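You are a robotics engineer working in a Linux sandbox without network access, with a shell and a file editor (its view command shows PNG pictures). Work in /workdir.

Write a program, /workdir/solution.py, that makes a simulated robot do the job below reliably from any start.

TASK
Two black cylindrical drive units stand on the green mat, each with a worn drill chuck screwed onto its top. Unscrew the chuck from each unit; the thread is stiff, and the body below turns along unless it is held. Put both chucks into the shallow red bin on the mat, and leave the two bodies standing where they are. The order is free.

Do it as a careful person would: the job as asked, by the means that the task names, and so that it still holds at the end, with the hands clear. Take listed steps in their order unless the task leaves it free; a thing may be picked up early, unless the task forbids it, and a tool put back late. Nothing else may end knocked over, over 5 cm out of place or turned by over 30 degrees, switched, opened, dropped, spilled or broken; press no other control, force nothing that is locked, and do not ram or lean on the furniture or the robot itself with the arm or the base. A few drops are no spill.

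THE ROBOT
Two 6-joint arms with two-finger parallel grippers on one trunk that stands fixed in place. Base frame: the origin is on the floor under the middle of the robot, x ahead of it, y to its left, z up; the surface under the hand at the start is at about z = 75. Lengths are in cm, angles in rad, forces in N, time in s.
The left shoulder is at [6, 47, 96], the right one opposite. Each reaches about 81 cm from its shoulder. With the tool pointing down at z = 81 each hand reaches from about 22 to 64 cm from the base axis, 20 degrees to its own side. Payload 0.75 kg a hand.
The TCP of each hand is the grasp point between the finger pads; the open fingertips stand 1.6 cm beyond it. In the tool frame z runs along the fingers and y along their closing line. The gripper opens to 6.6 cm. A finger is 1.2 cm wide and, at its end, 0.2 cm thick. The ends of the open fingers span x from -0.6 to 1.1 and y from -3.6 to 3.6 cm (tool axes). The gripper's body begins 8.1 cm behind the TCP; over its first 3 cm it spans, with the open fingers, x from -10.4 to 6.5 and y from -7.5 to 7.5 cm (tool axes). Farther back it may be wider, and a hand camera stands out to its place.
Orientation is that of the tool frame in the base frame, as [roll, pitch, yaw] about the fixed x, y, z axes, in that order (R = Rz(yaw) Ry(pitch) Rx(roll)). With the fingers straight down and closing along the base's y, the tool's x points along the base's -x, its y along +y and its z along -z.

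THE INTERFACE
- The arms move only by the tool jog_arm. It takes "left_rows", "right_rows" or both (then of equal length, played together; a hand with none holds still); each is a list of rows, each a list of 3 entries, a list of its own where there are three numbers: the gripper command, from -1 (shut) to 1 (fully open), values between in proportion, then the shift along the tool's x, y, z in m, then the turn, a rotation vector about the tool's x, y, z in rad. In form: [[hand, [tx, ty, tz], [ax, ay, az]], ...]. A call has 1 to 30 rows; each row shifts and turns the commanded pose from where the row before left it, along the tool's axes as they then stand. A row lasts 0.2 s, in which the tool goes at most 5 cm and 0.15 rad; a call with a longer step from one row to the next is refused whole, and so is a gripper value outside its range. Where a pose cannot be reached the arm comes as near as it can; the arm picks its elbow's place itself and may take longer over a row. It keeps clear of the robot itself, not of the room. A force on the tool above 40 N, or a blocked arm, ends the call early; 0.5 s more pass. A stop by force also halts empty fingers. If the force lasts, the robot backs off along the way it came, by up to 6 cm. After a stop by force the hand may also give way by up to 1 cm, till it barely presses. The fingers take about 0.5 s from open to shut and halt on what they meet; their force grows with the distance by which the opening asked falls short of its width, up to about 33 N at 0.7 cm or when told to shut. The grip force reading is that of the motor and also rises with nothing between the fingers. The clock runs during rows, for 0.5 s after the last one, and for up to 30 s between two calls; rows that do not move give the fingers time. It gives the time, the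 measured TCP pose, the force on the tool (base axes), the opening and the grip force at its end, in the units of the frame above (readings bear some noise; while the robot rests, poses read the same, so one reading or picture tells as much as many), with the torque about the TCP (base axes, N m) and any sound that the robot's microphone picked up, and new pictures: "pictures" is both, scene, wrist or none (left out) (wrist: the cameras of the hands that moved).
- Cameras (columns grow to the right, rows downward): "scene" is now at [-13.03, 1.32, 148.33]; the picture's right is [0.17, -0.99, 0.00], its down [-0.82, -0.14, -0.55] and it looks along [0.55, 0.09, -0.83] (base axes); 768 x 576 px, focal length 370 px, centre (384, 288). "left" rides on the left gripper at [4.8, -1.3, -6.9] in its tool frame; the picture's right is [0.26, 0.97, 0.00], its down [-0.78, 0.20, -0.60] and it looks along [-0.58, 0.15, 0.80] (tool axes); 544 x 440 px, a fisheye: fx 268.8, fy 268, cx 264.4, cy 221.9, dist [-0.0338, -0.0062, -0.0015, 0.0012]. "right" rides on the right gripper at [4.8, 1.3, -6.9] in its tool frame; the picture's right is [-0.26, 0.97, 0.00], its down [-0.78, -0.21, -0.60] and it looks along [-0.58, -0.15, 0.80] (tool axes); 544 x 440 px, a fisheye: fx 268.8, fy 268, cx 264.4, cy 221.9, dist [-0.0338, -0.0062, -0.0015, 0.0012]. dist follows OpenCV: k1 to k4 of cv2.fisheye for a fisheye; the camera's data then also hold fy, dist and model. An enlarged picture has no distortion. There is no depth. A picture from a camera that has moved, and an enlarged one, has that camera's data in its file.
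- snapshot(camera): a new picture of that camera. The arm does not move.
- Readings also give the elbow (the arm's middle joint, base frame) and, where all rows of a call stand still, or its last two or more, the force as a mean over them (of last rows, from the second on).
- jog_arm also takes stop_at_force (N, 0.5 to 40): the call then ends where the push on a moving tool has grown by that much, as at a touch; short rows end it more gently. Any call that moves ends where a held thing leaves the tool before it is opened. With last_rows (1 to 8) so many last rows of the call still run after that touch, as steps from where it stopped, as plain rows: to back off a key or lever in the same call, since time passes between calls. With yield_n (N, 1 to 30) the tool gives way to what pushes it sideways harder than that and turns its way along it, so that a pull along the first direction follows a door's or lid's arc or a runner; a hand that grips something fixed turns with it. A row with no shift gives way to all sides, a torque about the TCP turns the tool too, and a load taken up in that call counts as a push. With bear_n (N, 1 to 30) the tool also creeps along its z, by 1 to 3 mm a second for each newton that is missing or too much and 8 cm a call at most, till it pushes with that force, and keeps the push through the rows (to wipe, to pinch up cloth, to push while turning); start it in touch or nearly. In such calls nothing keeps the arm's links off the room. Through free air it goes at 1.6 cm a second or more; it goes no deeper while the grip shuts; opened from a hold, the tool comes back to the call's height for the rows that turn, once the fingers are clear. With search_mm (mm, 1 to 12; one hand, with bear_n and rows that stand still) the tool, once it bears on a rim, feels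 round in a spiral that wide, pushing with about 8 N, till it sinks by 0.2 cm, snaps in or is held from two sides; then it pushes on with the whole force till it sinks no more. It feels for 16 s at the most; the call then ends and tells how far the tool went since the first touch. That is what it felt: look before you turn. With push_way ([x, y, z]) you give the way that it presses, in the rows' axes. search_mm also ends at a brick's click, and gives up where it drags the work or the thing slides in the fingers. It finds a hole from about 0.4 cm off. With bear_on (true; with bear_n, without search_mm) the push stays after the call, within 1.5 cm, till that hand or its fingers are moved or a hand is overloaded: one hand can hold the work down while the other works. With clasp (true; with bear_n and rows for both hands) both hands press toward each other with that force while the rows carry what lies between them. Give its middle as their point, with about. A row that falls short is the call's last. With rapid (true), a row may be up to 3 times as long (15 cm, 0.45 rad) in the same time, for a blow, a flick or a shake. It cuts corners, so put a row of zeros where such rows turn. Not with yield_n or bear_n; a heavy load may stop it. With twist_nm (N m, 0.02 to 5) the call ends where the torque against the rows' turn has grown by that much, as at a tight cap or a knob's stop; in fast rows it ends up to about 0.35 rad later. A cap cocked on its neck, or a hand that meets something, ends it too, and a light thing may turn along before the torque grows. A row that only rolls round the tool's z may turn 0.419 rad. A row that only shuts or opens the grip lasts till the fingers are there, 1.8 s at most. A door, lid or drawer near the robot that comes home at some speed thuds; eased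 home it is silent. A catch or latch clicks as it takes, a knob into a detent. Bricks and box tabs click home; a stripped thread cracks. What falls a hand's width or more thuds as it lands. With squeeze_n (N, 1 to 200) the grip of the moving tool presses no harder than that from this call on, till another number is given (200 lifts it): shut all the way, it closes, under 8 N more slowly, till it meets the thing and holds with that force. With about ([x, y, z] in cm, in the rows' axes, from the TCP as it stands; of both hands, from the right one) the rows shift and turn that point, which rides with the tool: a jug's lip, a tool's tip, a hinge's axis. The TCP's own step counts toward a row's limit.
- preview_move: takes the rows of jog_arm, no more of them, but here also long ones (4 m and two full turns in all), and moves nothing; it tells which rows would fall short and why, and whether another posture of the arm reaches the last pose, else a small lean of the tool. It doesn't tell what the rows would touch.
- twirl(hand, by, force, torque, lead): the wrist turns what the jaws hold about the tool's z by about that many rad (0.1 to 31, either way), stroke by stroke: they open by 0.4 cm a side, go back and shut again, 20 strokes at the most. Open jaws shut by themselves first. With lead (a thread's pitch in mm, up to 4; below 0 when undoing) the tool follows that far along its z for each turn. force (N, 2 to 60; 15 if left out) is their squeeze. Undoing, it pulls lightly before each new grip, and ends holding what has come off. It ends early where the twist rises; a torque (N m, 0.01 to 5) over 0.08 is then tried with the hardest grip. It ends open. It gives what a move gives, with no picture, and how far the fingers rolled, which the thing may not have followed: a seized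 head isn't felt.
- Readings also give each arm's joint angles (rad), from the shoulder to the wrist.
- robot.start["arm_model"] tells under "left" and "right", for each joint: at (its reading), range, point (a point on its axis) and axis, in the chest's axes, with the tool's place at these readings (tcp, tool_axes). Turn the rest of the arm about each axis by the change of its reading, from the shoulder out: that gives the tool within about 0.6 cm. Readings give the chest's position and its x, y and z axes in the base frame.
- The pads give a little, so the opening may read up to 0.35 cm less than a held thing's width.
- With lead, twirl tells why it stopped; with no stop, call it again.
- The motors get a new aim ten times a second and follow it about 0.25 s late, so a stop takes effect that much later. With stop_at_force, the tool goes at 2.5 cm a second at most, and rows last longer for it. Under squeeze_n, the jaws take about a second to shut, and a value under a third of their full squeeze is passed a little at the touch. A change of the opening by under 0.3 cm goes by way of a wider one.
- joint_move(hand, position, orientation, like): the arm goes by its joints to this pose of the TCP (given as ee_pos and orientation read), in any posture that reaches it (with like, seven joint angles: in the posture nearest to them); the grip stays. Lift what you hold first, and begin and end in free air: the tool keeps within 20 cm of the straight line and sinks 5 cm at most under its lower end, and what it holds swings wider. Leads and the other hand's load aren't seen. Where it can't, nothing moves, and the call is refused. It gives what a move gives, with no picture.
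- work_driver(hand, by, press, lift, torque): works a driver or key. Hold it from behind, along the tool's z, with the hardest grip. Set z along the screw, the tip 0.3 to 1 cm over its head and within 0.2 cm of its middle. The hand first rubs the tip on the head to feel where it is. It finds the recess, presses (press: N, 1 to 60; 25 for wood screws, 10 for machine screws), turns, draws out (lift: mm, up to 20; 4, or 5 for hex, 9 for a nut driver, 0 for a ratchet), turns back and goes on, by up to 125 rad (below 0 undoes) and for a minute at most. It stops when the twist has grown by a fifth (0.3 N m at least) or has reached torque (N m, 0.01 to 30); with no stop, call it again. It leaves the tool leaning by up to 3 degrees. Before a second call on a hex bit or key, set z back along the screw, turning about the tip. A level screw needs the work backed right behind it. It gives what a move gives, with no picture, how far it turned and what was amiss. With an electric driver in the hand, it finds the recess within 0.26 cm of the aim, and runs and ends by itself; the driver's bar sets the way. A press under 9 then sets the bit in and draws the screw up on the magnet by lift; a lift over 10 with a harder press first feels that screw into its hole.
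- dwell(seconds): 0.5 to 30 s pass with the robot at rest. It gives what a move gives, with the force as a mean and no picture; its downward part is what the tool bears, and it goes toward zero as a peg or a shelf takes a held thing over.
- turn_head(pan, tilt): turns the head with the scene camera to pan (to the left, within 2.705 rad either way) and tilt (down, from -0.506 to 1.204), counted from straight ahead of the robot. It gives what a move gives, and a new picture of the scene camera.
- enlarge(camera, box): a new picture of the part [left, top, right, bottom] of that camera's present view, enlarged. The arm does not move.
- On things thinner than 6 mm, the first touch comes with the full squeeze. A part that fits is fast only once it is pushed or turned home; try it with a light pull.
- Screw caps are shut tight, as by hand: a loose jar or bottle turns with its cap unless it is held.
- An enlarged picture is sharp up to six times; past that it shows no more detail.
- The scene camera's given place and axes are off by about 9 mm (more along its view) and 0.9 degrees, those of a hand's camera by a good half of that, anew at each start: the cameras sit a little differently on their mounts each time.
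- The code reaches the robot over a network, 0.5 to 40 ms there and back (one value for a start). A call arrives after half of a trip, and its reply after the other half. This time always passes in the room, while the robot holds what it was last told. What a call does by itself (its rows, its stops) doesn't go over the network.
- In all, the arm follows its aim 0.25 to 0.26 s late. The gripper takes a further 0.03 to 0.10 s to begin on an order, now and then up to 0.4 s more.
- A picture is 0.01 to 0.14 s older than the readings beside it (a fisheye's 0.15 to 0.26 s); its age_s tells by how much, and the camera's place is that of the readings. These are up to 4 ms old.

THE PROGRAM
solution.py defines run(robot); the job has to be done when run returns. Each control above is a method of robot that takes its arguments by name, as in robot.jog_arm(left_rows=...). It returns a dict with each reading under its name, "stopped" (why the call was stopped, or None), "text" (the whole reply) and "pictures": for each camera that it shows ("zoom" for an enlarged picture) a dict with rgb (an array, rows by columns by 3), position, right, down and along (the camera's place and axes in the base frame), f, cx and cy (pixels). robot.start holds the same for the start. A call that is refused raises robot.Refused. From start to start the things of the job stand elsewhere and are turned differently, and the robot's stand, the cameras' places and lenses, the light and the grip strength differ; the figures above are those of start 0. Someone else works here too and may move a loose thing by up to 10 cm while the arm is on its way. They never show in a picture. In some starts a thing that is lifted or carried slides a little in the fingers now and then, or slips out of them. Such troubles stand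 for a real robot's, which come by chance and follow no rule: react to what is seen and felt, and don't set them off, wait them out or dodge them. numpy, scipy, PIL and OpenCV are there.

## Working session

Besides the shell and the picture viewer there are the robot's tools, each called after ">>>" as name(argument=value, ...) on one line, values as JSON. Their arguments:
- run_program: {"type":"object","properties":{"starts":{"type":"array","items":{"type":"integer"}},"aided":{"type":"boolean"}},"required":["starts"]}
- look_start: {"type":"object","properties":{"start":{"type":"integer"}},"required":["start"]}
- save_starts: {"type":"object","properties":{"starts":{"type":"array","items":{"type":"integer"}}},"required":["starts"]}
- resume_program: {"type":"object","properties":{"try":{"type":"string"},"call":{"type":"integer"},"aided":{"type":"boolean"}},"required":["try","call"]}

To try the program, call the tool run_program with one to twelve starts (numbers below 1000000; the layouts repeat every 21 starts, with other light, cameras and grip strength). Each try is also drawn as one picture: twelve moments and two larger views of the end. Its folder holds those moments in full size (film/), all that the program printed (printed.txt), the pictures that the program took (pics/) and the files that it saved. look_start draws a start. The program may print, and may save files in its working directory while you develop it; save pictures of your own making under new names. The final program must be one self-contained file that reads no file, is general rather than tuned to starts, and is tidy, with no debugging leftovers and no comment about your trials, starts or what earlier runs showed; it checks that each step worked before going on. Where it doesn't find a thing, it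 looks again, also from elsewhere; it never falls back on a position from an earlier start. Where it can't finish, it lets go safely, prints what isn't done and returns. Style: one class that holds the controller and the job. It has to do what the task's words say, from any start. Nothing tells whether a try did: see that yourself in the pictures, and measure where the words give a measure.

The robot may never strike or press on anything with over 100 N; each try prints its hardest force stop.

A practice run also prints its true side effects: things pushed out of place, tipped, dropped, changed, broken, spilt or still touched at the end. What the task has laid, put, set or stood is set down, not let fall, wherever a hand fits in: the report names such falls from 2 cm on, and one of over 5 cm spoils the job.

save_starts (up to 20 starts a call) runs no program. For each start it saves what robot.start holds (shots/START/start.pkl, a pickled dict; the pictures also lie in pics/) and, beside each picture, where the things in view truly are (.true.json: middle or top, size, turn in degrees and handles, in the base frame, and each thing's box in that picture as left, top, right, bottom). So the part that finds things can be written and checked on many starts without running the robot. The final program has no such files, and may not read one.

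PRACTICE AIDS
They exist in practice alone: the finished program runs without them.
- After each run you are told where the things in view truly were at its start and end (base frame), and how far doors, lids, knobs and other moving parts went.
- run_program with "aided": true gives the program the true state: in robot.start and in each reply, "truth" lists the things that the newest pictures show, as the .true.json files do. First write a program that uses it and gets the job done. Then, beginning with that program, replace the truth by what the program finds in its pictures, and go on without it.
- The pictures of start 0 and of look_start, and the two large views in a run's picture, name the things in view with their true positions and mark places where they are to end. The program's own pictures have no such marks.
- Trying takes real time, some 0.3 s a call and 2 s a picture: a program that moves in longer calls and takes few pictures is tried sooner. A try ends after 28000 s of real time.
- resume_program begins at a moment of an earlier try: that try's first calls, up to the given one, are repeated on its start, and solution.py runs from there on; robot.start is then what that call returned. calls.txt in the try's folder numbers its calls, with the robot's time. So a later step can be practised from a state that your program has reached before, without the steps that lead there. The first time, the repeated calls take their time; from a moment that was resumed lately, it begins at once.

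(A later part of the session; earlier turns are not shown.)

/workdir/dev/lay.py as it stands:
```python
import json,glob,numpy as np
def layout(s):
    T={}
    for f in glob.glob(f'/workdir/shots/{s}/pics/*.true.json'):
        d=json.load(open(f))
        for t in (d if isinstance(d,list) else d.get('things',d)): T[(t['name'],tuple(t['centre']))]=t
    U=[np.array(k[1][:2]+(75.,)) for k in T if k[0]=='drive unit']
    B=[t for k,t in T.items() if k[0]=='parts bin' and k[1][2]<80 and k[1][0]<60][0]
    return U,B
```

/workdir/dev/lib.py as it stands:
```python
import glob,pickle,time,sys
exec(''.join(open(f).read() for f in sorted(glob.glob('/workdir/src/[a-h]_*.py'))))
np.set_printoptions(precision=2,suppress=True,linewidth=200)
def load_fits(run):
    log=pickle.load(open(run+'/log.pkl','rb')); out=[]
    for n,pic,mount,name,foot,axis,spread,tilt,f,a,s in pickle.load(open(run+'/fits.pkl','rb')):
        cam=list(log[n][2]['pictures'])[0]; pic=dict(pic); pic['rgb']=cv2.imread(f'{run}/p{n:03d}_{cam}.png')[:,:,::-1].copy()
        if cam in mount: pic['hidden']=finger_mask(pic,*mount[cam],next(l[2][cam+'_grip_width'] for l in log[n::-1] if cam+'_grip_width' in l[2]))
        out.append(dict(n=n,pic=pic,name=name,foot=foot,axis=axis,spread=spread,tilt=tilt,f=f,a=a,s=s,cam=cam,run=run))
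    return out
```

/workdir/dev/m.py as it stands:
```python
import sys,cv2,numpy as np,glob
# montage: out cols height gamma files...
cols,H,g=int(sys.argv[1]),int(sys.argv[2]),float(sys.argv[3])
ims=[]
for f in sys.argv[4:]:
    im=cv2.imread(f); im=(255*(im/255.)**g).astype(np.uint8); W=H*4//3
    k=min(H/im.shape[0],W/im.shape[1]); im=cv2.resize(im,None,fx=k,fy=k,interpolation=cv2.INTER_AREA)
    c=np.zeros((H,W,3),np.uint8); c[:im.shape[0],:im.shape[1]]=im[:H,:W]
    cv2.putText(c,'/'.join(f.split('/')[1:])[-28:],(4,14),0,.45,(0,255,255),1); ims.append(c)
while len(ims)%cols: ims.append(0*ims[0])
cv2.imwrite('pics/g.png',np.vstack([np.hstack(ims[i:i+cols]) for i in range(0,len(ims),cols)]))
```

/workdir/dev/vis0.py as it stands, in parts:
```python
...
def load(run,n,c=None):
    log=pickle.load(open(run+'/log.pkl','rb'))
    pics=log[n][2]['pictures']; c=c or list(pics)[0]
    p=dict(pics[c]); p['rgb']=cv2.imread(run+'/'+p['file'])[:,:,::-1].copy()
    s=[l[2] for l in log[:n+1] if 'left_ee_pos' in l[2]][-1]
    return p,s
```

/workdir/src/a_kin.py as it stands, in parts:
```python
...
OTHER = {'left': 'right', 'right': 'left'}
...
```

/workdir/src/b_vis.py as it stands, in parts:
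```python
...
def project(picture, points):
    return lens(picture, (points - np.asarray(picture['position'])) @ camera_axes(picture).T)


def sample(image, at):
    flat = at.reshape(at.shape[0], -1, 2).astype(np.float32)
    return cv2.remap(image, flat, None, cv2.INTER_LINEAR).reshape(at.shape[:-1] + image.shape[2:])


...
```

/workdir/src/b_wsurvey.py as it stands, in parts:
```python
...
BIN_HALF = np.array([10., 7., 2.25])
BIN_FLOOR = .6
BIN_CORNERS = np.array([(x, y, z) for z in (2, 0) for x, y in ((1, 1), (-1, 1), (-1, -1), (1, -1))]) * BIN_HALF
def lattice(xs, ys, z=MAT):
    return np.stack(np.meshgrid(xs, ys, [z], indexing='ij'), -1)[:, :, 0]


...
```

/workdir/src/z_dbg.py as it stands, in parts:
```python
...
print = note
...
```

View /workdir/pics/g.png

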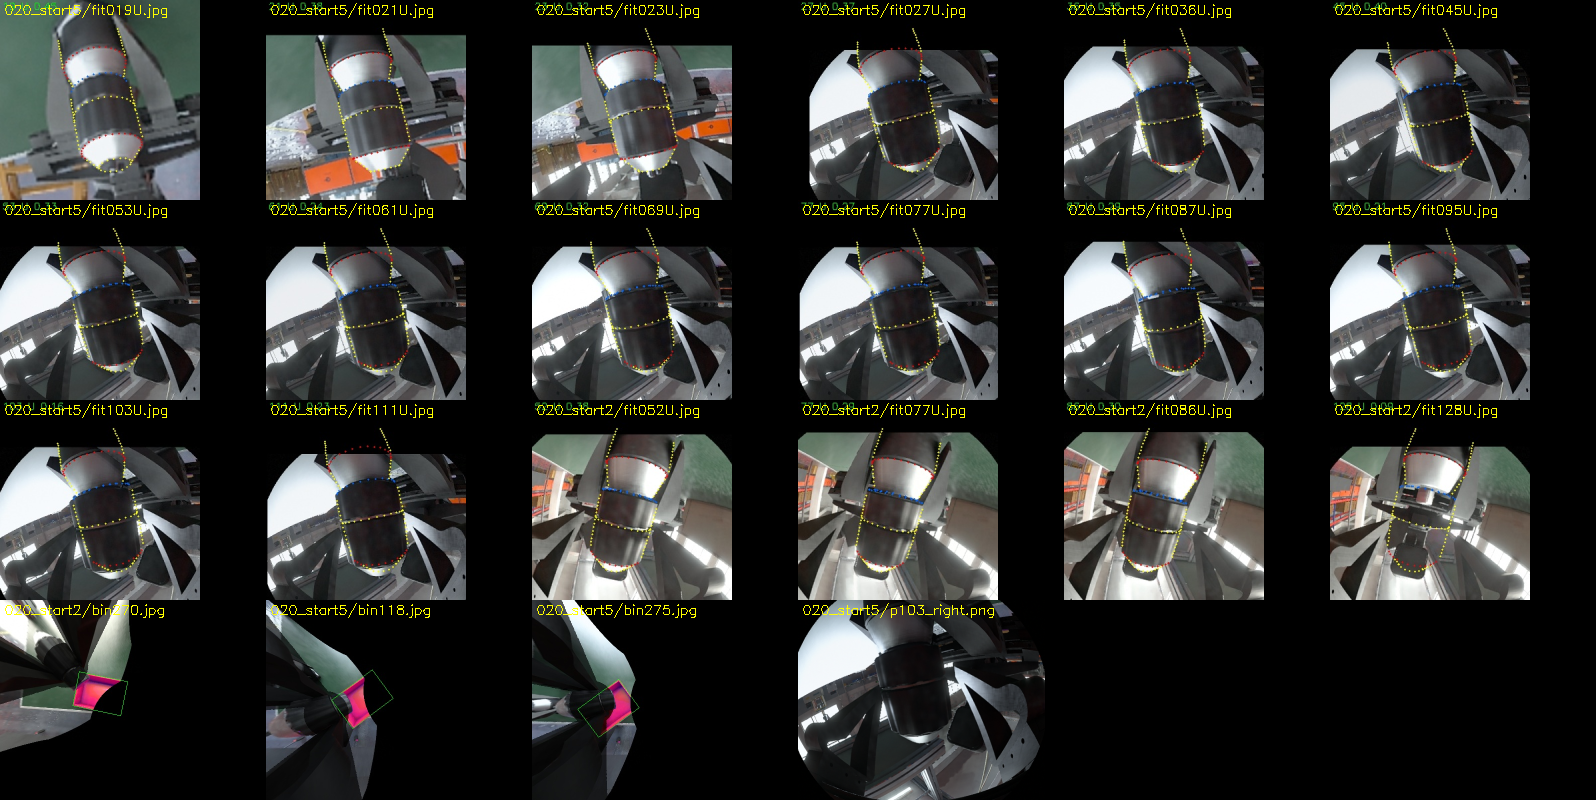

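```bash
cd /workdir; cat > dev/t_pull.py <<'EOF'
exec(open('/workdir/dev/lib.py').read())
import re
for run in sys.argv[1:]:
    log=pickle.load(open(run+'/log.pkl','rb')); L=open(run+'/log.txt').read().split('\n'); out=[]
    for i,l in enumerate(L):
        if l.startswith('  PULL'):
            g=[m for m in L[i-4:i] if m.startswith('  glide')]
            j=i-1
            while not L[j].startswith('   truth'): j-=1
            n=int(L[j].split()[1]); h={'l':'left','r':'right'}[L[j+1].split()[2]]; o=OTHER[h]
            z=lambda k,h: log[k][2][h+'_ee_pos'][2]
            out.append('%s%.2f(%.2f)%s'%(h[0],z(n+1,h)-z(n,h)-z(n+1,o)+z(n,o),z(n+1,o)-z(n,o),'*\n' if 'True' in l else ''))
    print(run,'\n',*out)
EOF
python3 dev/t_pull.py runs/020_start*; grep -c glide runs/020_start5/log.txt; cat runs/020_start5/calls.txt | awk '{print $2,$3}' | head -5; ls -la --time-style=full-iso runs/020_start*/p00[0-3]* runs/020_start*/log.txt | awk '{print $7,$9}'
```

```text
runs/020_start2 
 l0.04(0.03) l0.00(-0.06) l-0.03(-0.01) l0.05(-0.11) l-0.01(-0.05) l-0.01(-0.01) l0.03(-0.05) l-0.01(-0.02) l0.37(-0.01) l0.04(-0.04) l0.00(0.02) l-0.01(0.03) l0.00(0.01) l0.02(0.02) l-0.01(0.05) l-0.04(0.02) l-0.04(0.04) l0.04(0.02) l1.05(0.00)*

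runs/020_start5 
 r0.00(0.05) r0.02(0.04) r0.02(0.13) r0.00(0.10) r-0.02(0.07) r-0.04(0.11) r-0.05(0.04) r0.00(0.05) r-0.02(0.05) r0.01(0.04) r1.15(0.00)*
 r0.08(0.05) r0.02(0.04) r0.03(0.08) r0.03(0.12) r0.01(0.08) r0.05(0.02) r0.06(0.09) r0.01(0.09) r0.06(0.03) r0.06(0.04) r1.07(0.01)*

185
1.6 s
3.2 s
4.5 s
4.6 s
8.5 s
19:03:25.008326871 runs/020_start2/log.txt
18:48:09.716295326 runs/020_start2/p000_left.png
18:48:09.668295325 runs/020_start2/p000_right.png
18:48:09.620295323 runs/020_start2/p000_scene.png
18:48:15.712295533 runs/020_start2/p003_scene.png
19:02:33.776325106 runs/020_start5/log.txt
18:48:09.780295328 runs/020_start5/p000_left.png
18:48:09.724295327 runs/020_start5/p000_right.png
18:48:09.664295325 runs/020_start5/p000_scene.png
18:48:15.692295532 runs/020_start5/p003_scene.png
```

```bash
cd /workdir; python3 - <<'EOF'
import cv2,glob,numpy as np
for pat in ('runs/020_start2/p*_left.png','runs/020_start5/p*_right.png'):
    m=np.max([cv2.imread(f).max(2) for f in glob.glob(pat)],0); y,x=np.mgrid[:440,:544]
    ys,xs=np.nonzero((cv2.morphologyEx((m>40).astype(np.uint8),cv2.MORPH_GRADIENT,np.ones((3,3)))>0))
    A=np.c_[xs,ys,np.ones(len(xs))]; c=np.linalg.lstsq(A,xs**2+ys**2,rcond=None)[0]; print(c[:2]/2,np.sqrt(c[2]+(c[:2]**2).sum()/4))
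import pickle; print({k:v for k,v in pickle.load(open('runs/020_start5/log.pkl','rb'))[0][2]['pictures']['left'].items()})
print({k:v for k,v in pickle.load(open('runs/020_start5/log.pkl','rb'))[4][2]['pictures']['zoom'].items()}, cv2.imread('runs/020_start5/p004_zoom.png').shape)
EOF
python3 dev/m.py 2 560 .8 runs/020_start2/p137_zoom.png runs/020_start2/p138_zoom.png runs/020_start2/p340_zoom.png runs/020_start2/p270_left.png
```

```text
[280.35077803 213.82328854] 260.08484245937825
[275.4485121  212.62674973] 259.9165725968896
{'position': array([ 29.79,   6.35, 104.96]), 'right': array([-0.2552,  0.9668,  0.0115]), 'down': array([0.7816, 0.1993, 0.5911]), 'along': array([ 0.5693,  0.1598, -0.8064]), 'f': 268.8, 'cx': 264.4, 'cy': 221.9, 'fy': 268.0, 'dist': array([-0.0338, -0.0062, -0.0015,  0.0012]), 'model': 'fisheye', 'age_s': 0.224, 'file': 'p000_left.png'}
{'position': array([-1.1750e+01, -1.0000e-02,  1.4987e+02]), 'right': array([-7.e-04, -1.e+00,  0.e+00]), 'down': array([-7.174e-01,  5.000e-04, -6.967e-01]), 'along': array([ 6.967e-01, -5.000e-04, -7.174e-01]), 'f': 665.7, 'cx': 384.9, 'cy': 235.2, 'age_s': 0.075, 'file': 'p004_zoom.png'} (576, 768, 3)
```

View /workdir/pics/g.png

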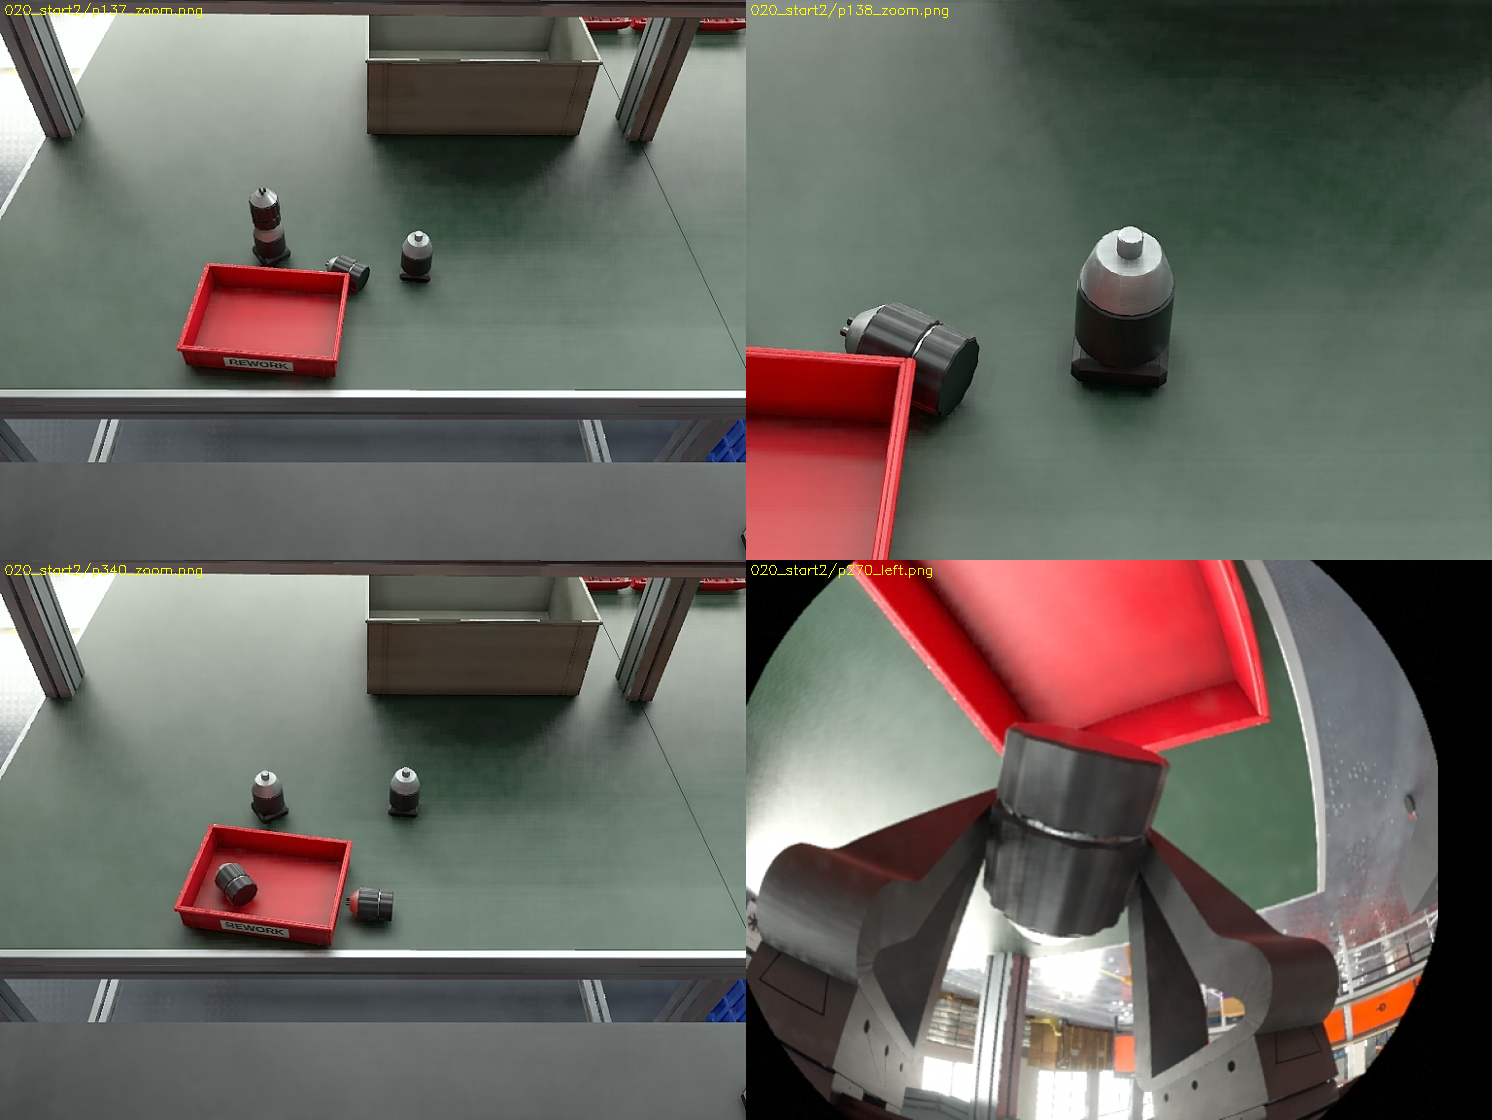

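```bash
cd /workdir; python3 - <<'EOF'
exec(open('/workdir/dev/lib.py').read()); sys.path.insert(0,'/workdir/dev')
import json
from lay import layout
for s in range(21):
    T={}
    for f in glob.glob(f'/workdir/shots/{s}/pics/*.true.json'):
        d=json.load(open(f))
        for t in (d if isinstance(d,list) else d.get('things',d)): T[(t['name'],tuple(t['centre']))]=t
    U,B=layout(s)
    print(s,'U',[list(u[:2]) for u in U].__repr__().replace('np.float64',''),'B',B['centre'][:2],[(k[0],k[1],t['size'],t['yaw']) for k,t in T.items() if k[0] not in('drive unit','keyless chuck') and t is not B and k[1]!=tuple(B['centre'])][:3])
EOF
```

```text
0 U [[(59.9), (4.7)], [(59.8), (-4.4)]] B [39.7, 8.3] []
1 U [[(52.1), (-17.0)], [(61.3), (-5.5)]] B [34.1, 3.5] []
2 U [[(54.6), (14.6)], [(55.9), (-5.5)]] B [40.9, 13.3] []
3 U [[(55.5), (18.0)], [(55.5), (5.0)]] B [40.8, 3.3] []
4 U [[(65.6), (28.7)], [(49.4), (5.8)]] B [40.4, 26.4] []
5 U [[(50.8), (1.0)], [(69.4), (-23.4)]] B [40.1, -23.6] []
6 U [[(58.7), (1.0)], [(52.0), (9.8)]] B [36.8, -5.5] []
7 U [[(41.0), (17.3)], [(57.8), (-1.1)]] B [40.8, -4.8] []
8 U [[(65.9), (19.5)], [(53.7), (12.0)]] B [37.1, 11.7] []
9 U [[(60.2), (25.1)], [(56.7), (8.0)]] B [38.6, 13.9] []
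10 U [[(63.4), (6.4)], [(50.0), (-18.6)]] B [41.6, -1.4] []
11 U [[(65.4), (10.8)], [(61.0), (-8.8)]] B [38.9, 0.3] []
12 U [[(66.8), (22.0)], [(58.4), (-13.1)]] B [38.5, 10.2] []
13 U [[(56.6), (-5.5)], [(58.7), (-27.7)]] B [37.9, -15.0] []
14 U [[(59.1), (8.9)], [(61.5), (-19.9)]] B [38.1, -0.9] []
15 U [[(51.2), (11.2)], [(53.9), (-6.8)]] B [37.9, -10.8] []
16 U [[(58.9), (5.4)], [(64.4), (-15.9)]] B [42.3, 9.5] []
17 U [[(61.0), (27.8)], [(56.9), (0.9)]] B [38.2, 24.6] []
18 U [[(60.3), (8.9)], [(54.5), (-24.8)]] B [37.4, -1.0] []
19 U [[(62.0), (9.9)], [(59.5), (-4.4)]] B [37.2, -15.9] []
20 U [[(56.8), (18.0)], [(50.3), (-1.1)]] B [41.7, 17.4] []
```

```bash
cd /workdir; python3 dev/m.py 2 576 .7 runs/018_start{5,7}/p004_scene.png runs/020_start2/p043_left.png runs/020_start2/p046_left.png
```

```text
(no output)
```

View /workdir/pics/g.png

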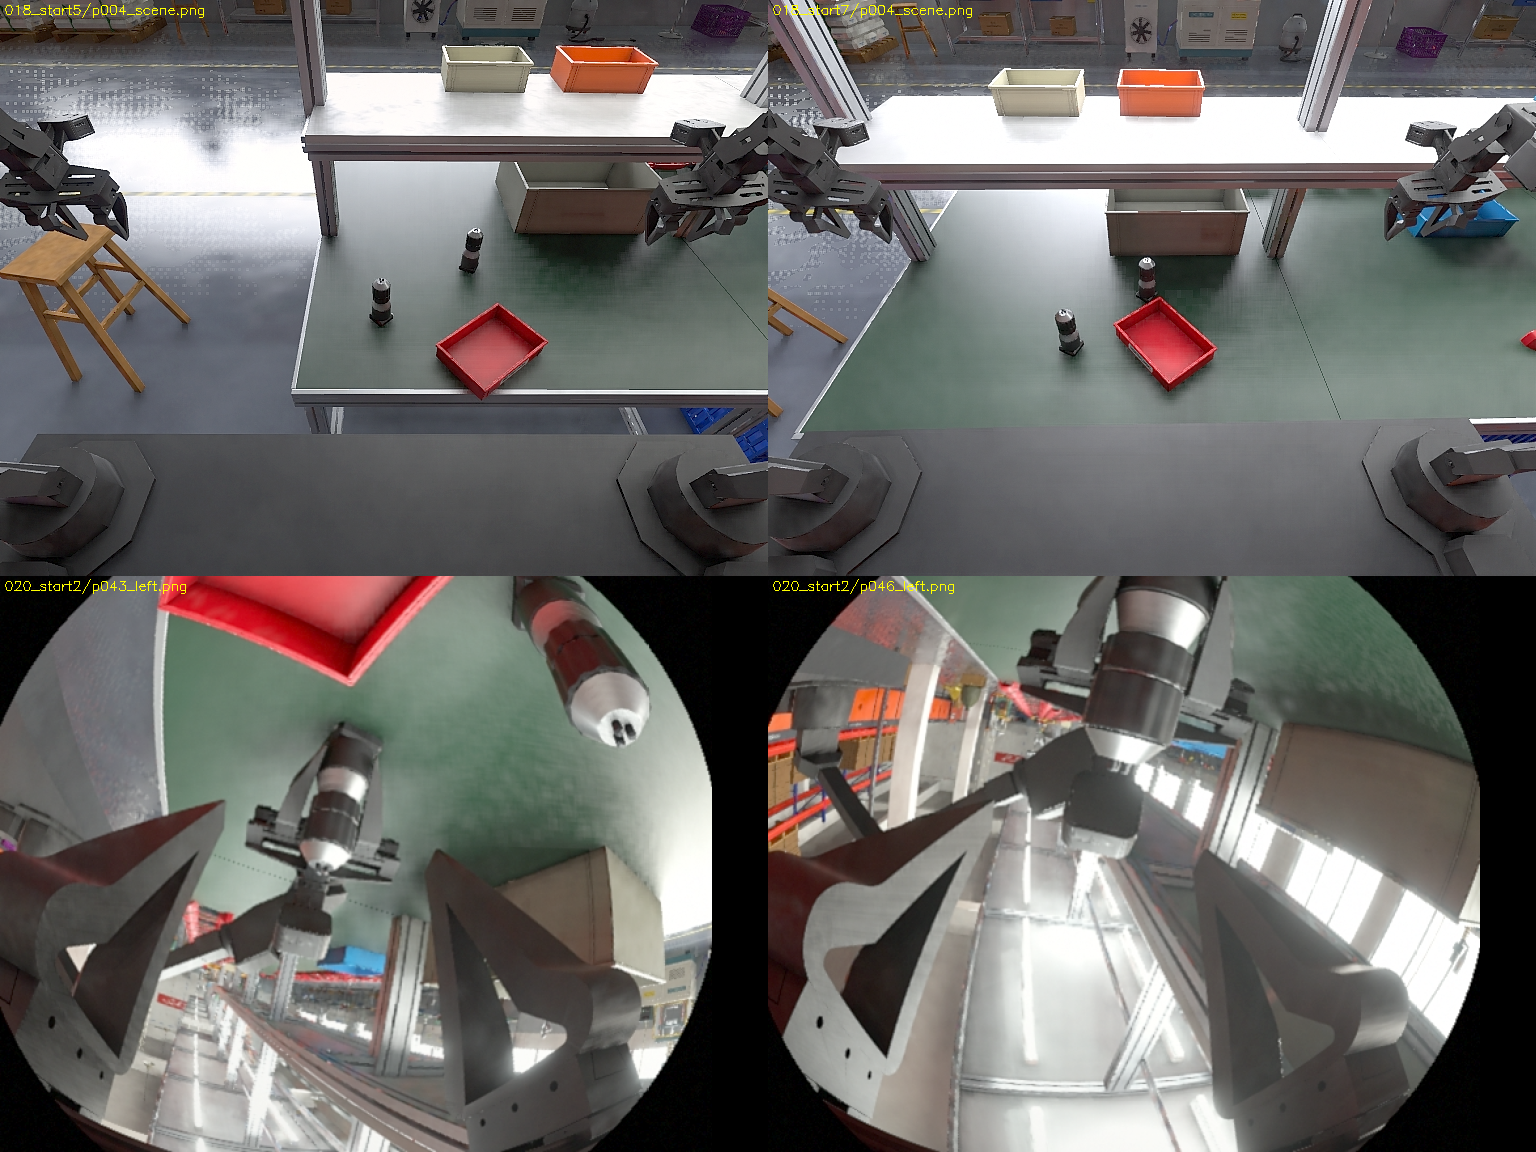

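```bash
cd /workdir; cat >> src/b_wsurvey.py <<'EOF'


def find_shelf(picture):
    """The x of the shelf's front edge, where its white top ends."""
    xs = np.arange(44, 84, .4)
    light = np.log(sample(picture['rgb'], project(picture, lattice(xs, np.arange(-22, 14.), SHELF[1]))).mean(2) + 15)
    step = np.convolve(np.median(light, 1), np.repeat([1, -1], 10), 'valid')
    return xs[10 + step[:60].argmax()]
EOF
sed -i 's/^BIN_FLOOR = .6/BIN_FLOOR = .6\nSHELF = 108.5, 114.5        # underside and top of the shelf over the back of the mat/' src/b_wsurvey.py
python3 - <<'EOF'
exec(open('/workdir/dev/lib.py').read())
ims=[]
for run,n in [(f'018_start{s}',4) for s in range(3,15)]+[('020_start2',3),('020_start5',3)]:
    run='/workdir/runs/'+run; log=pickle.load(open(run+'/log.pkl','rb')); pic=dict(log[n][2]['pictures']['scene']); pic['rgb']=cv2.imread(run+f'/p00{n}_scene.png')[:,:,::-1].copy()
    x=find_shelf(pic); print(run[-8:],'%.1f'%x,end='; ')
    im=pic['rgb'][:,:,::-1].copy(); cv2.polylines(im,[project(pic,np.array([[x,-22,114.5],[x,14,114.5]])).astype(np.int32)],False,(0,0,255),1); ims.append(im[60:290,230:600])
ims+=[0*ims[0]]*2
cv2.imwrite('/workdir/pics/g.png',np.vstack([np.hstack(ims[i:i+4]) for i in range(0,16,4)]))
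EOF
```

```text
8_start3 68.8; 8_start4 70.8; 8_start5 66.0; 8_start6 59.2; 8_start7 57.6; 8_start8 66.4; 8_start9 60.4; _start10 64.4; _start11 70.0; _start12 71.6; _start13 68.4; _start14 66.8; 0_start2 67.2; 0_start5 66.0; 
```

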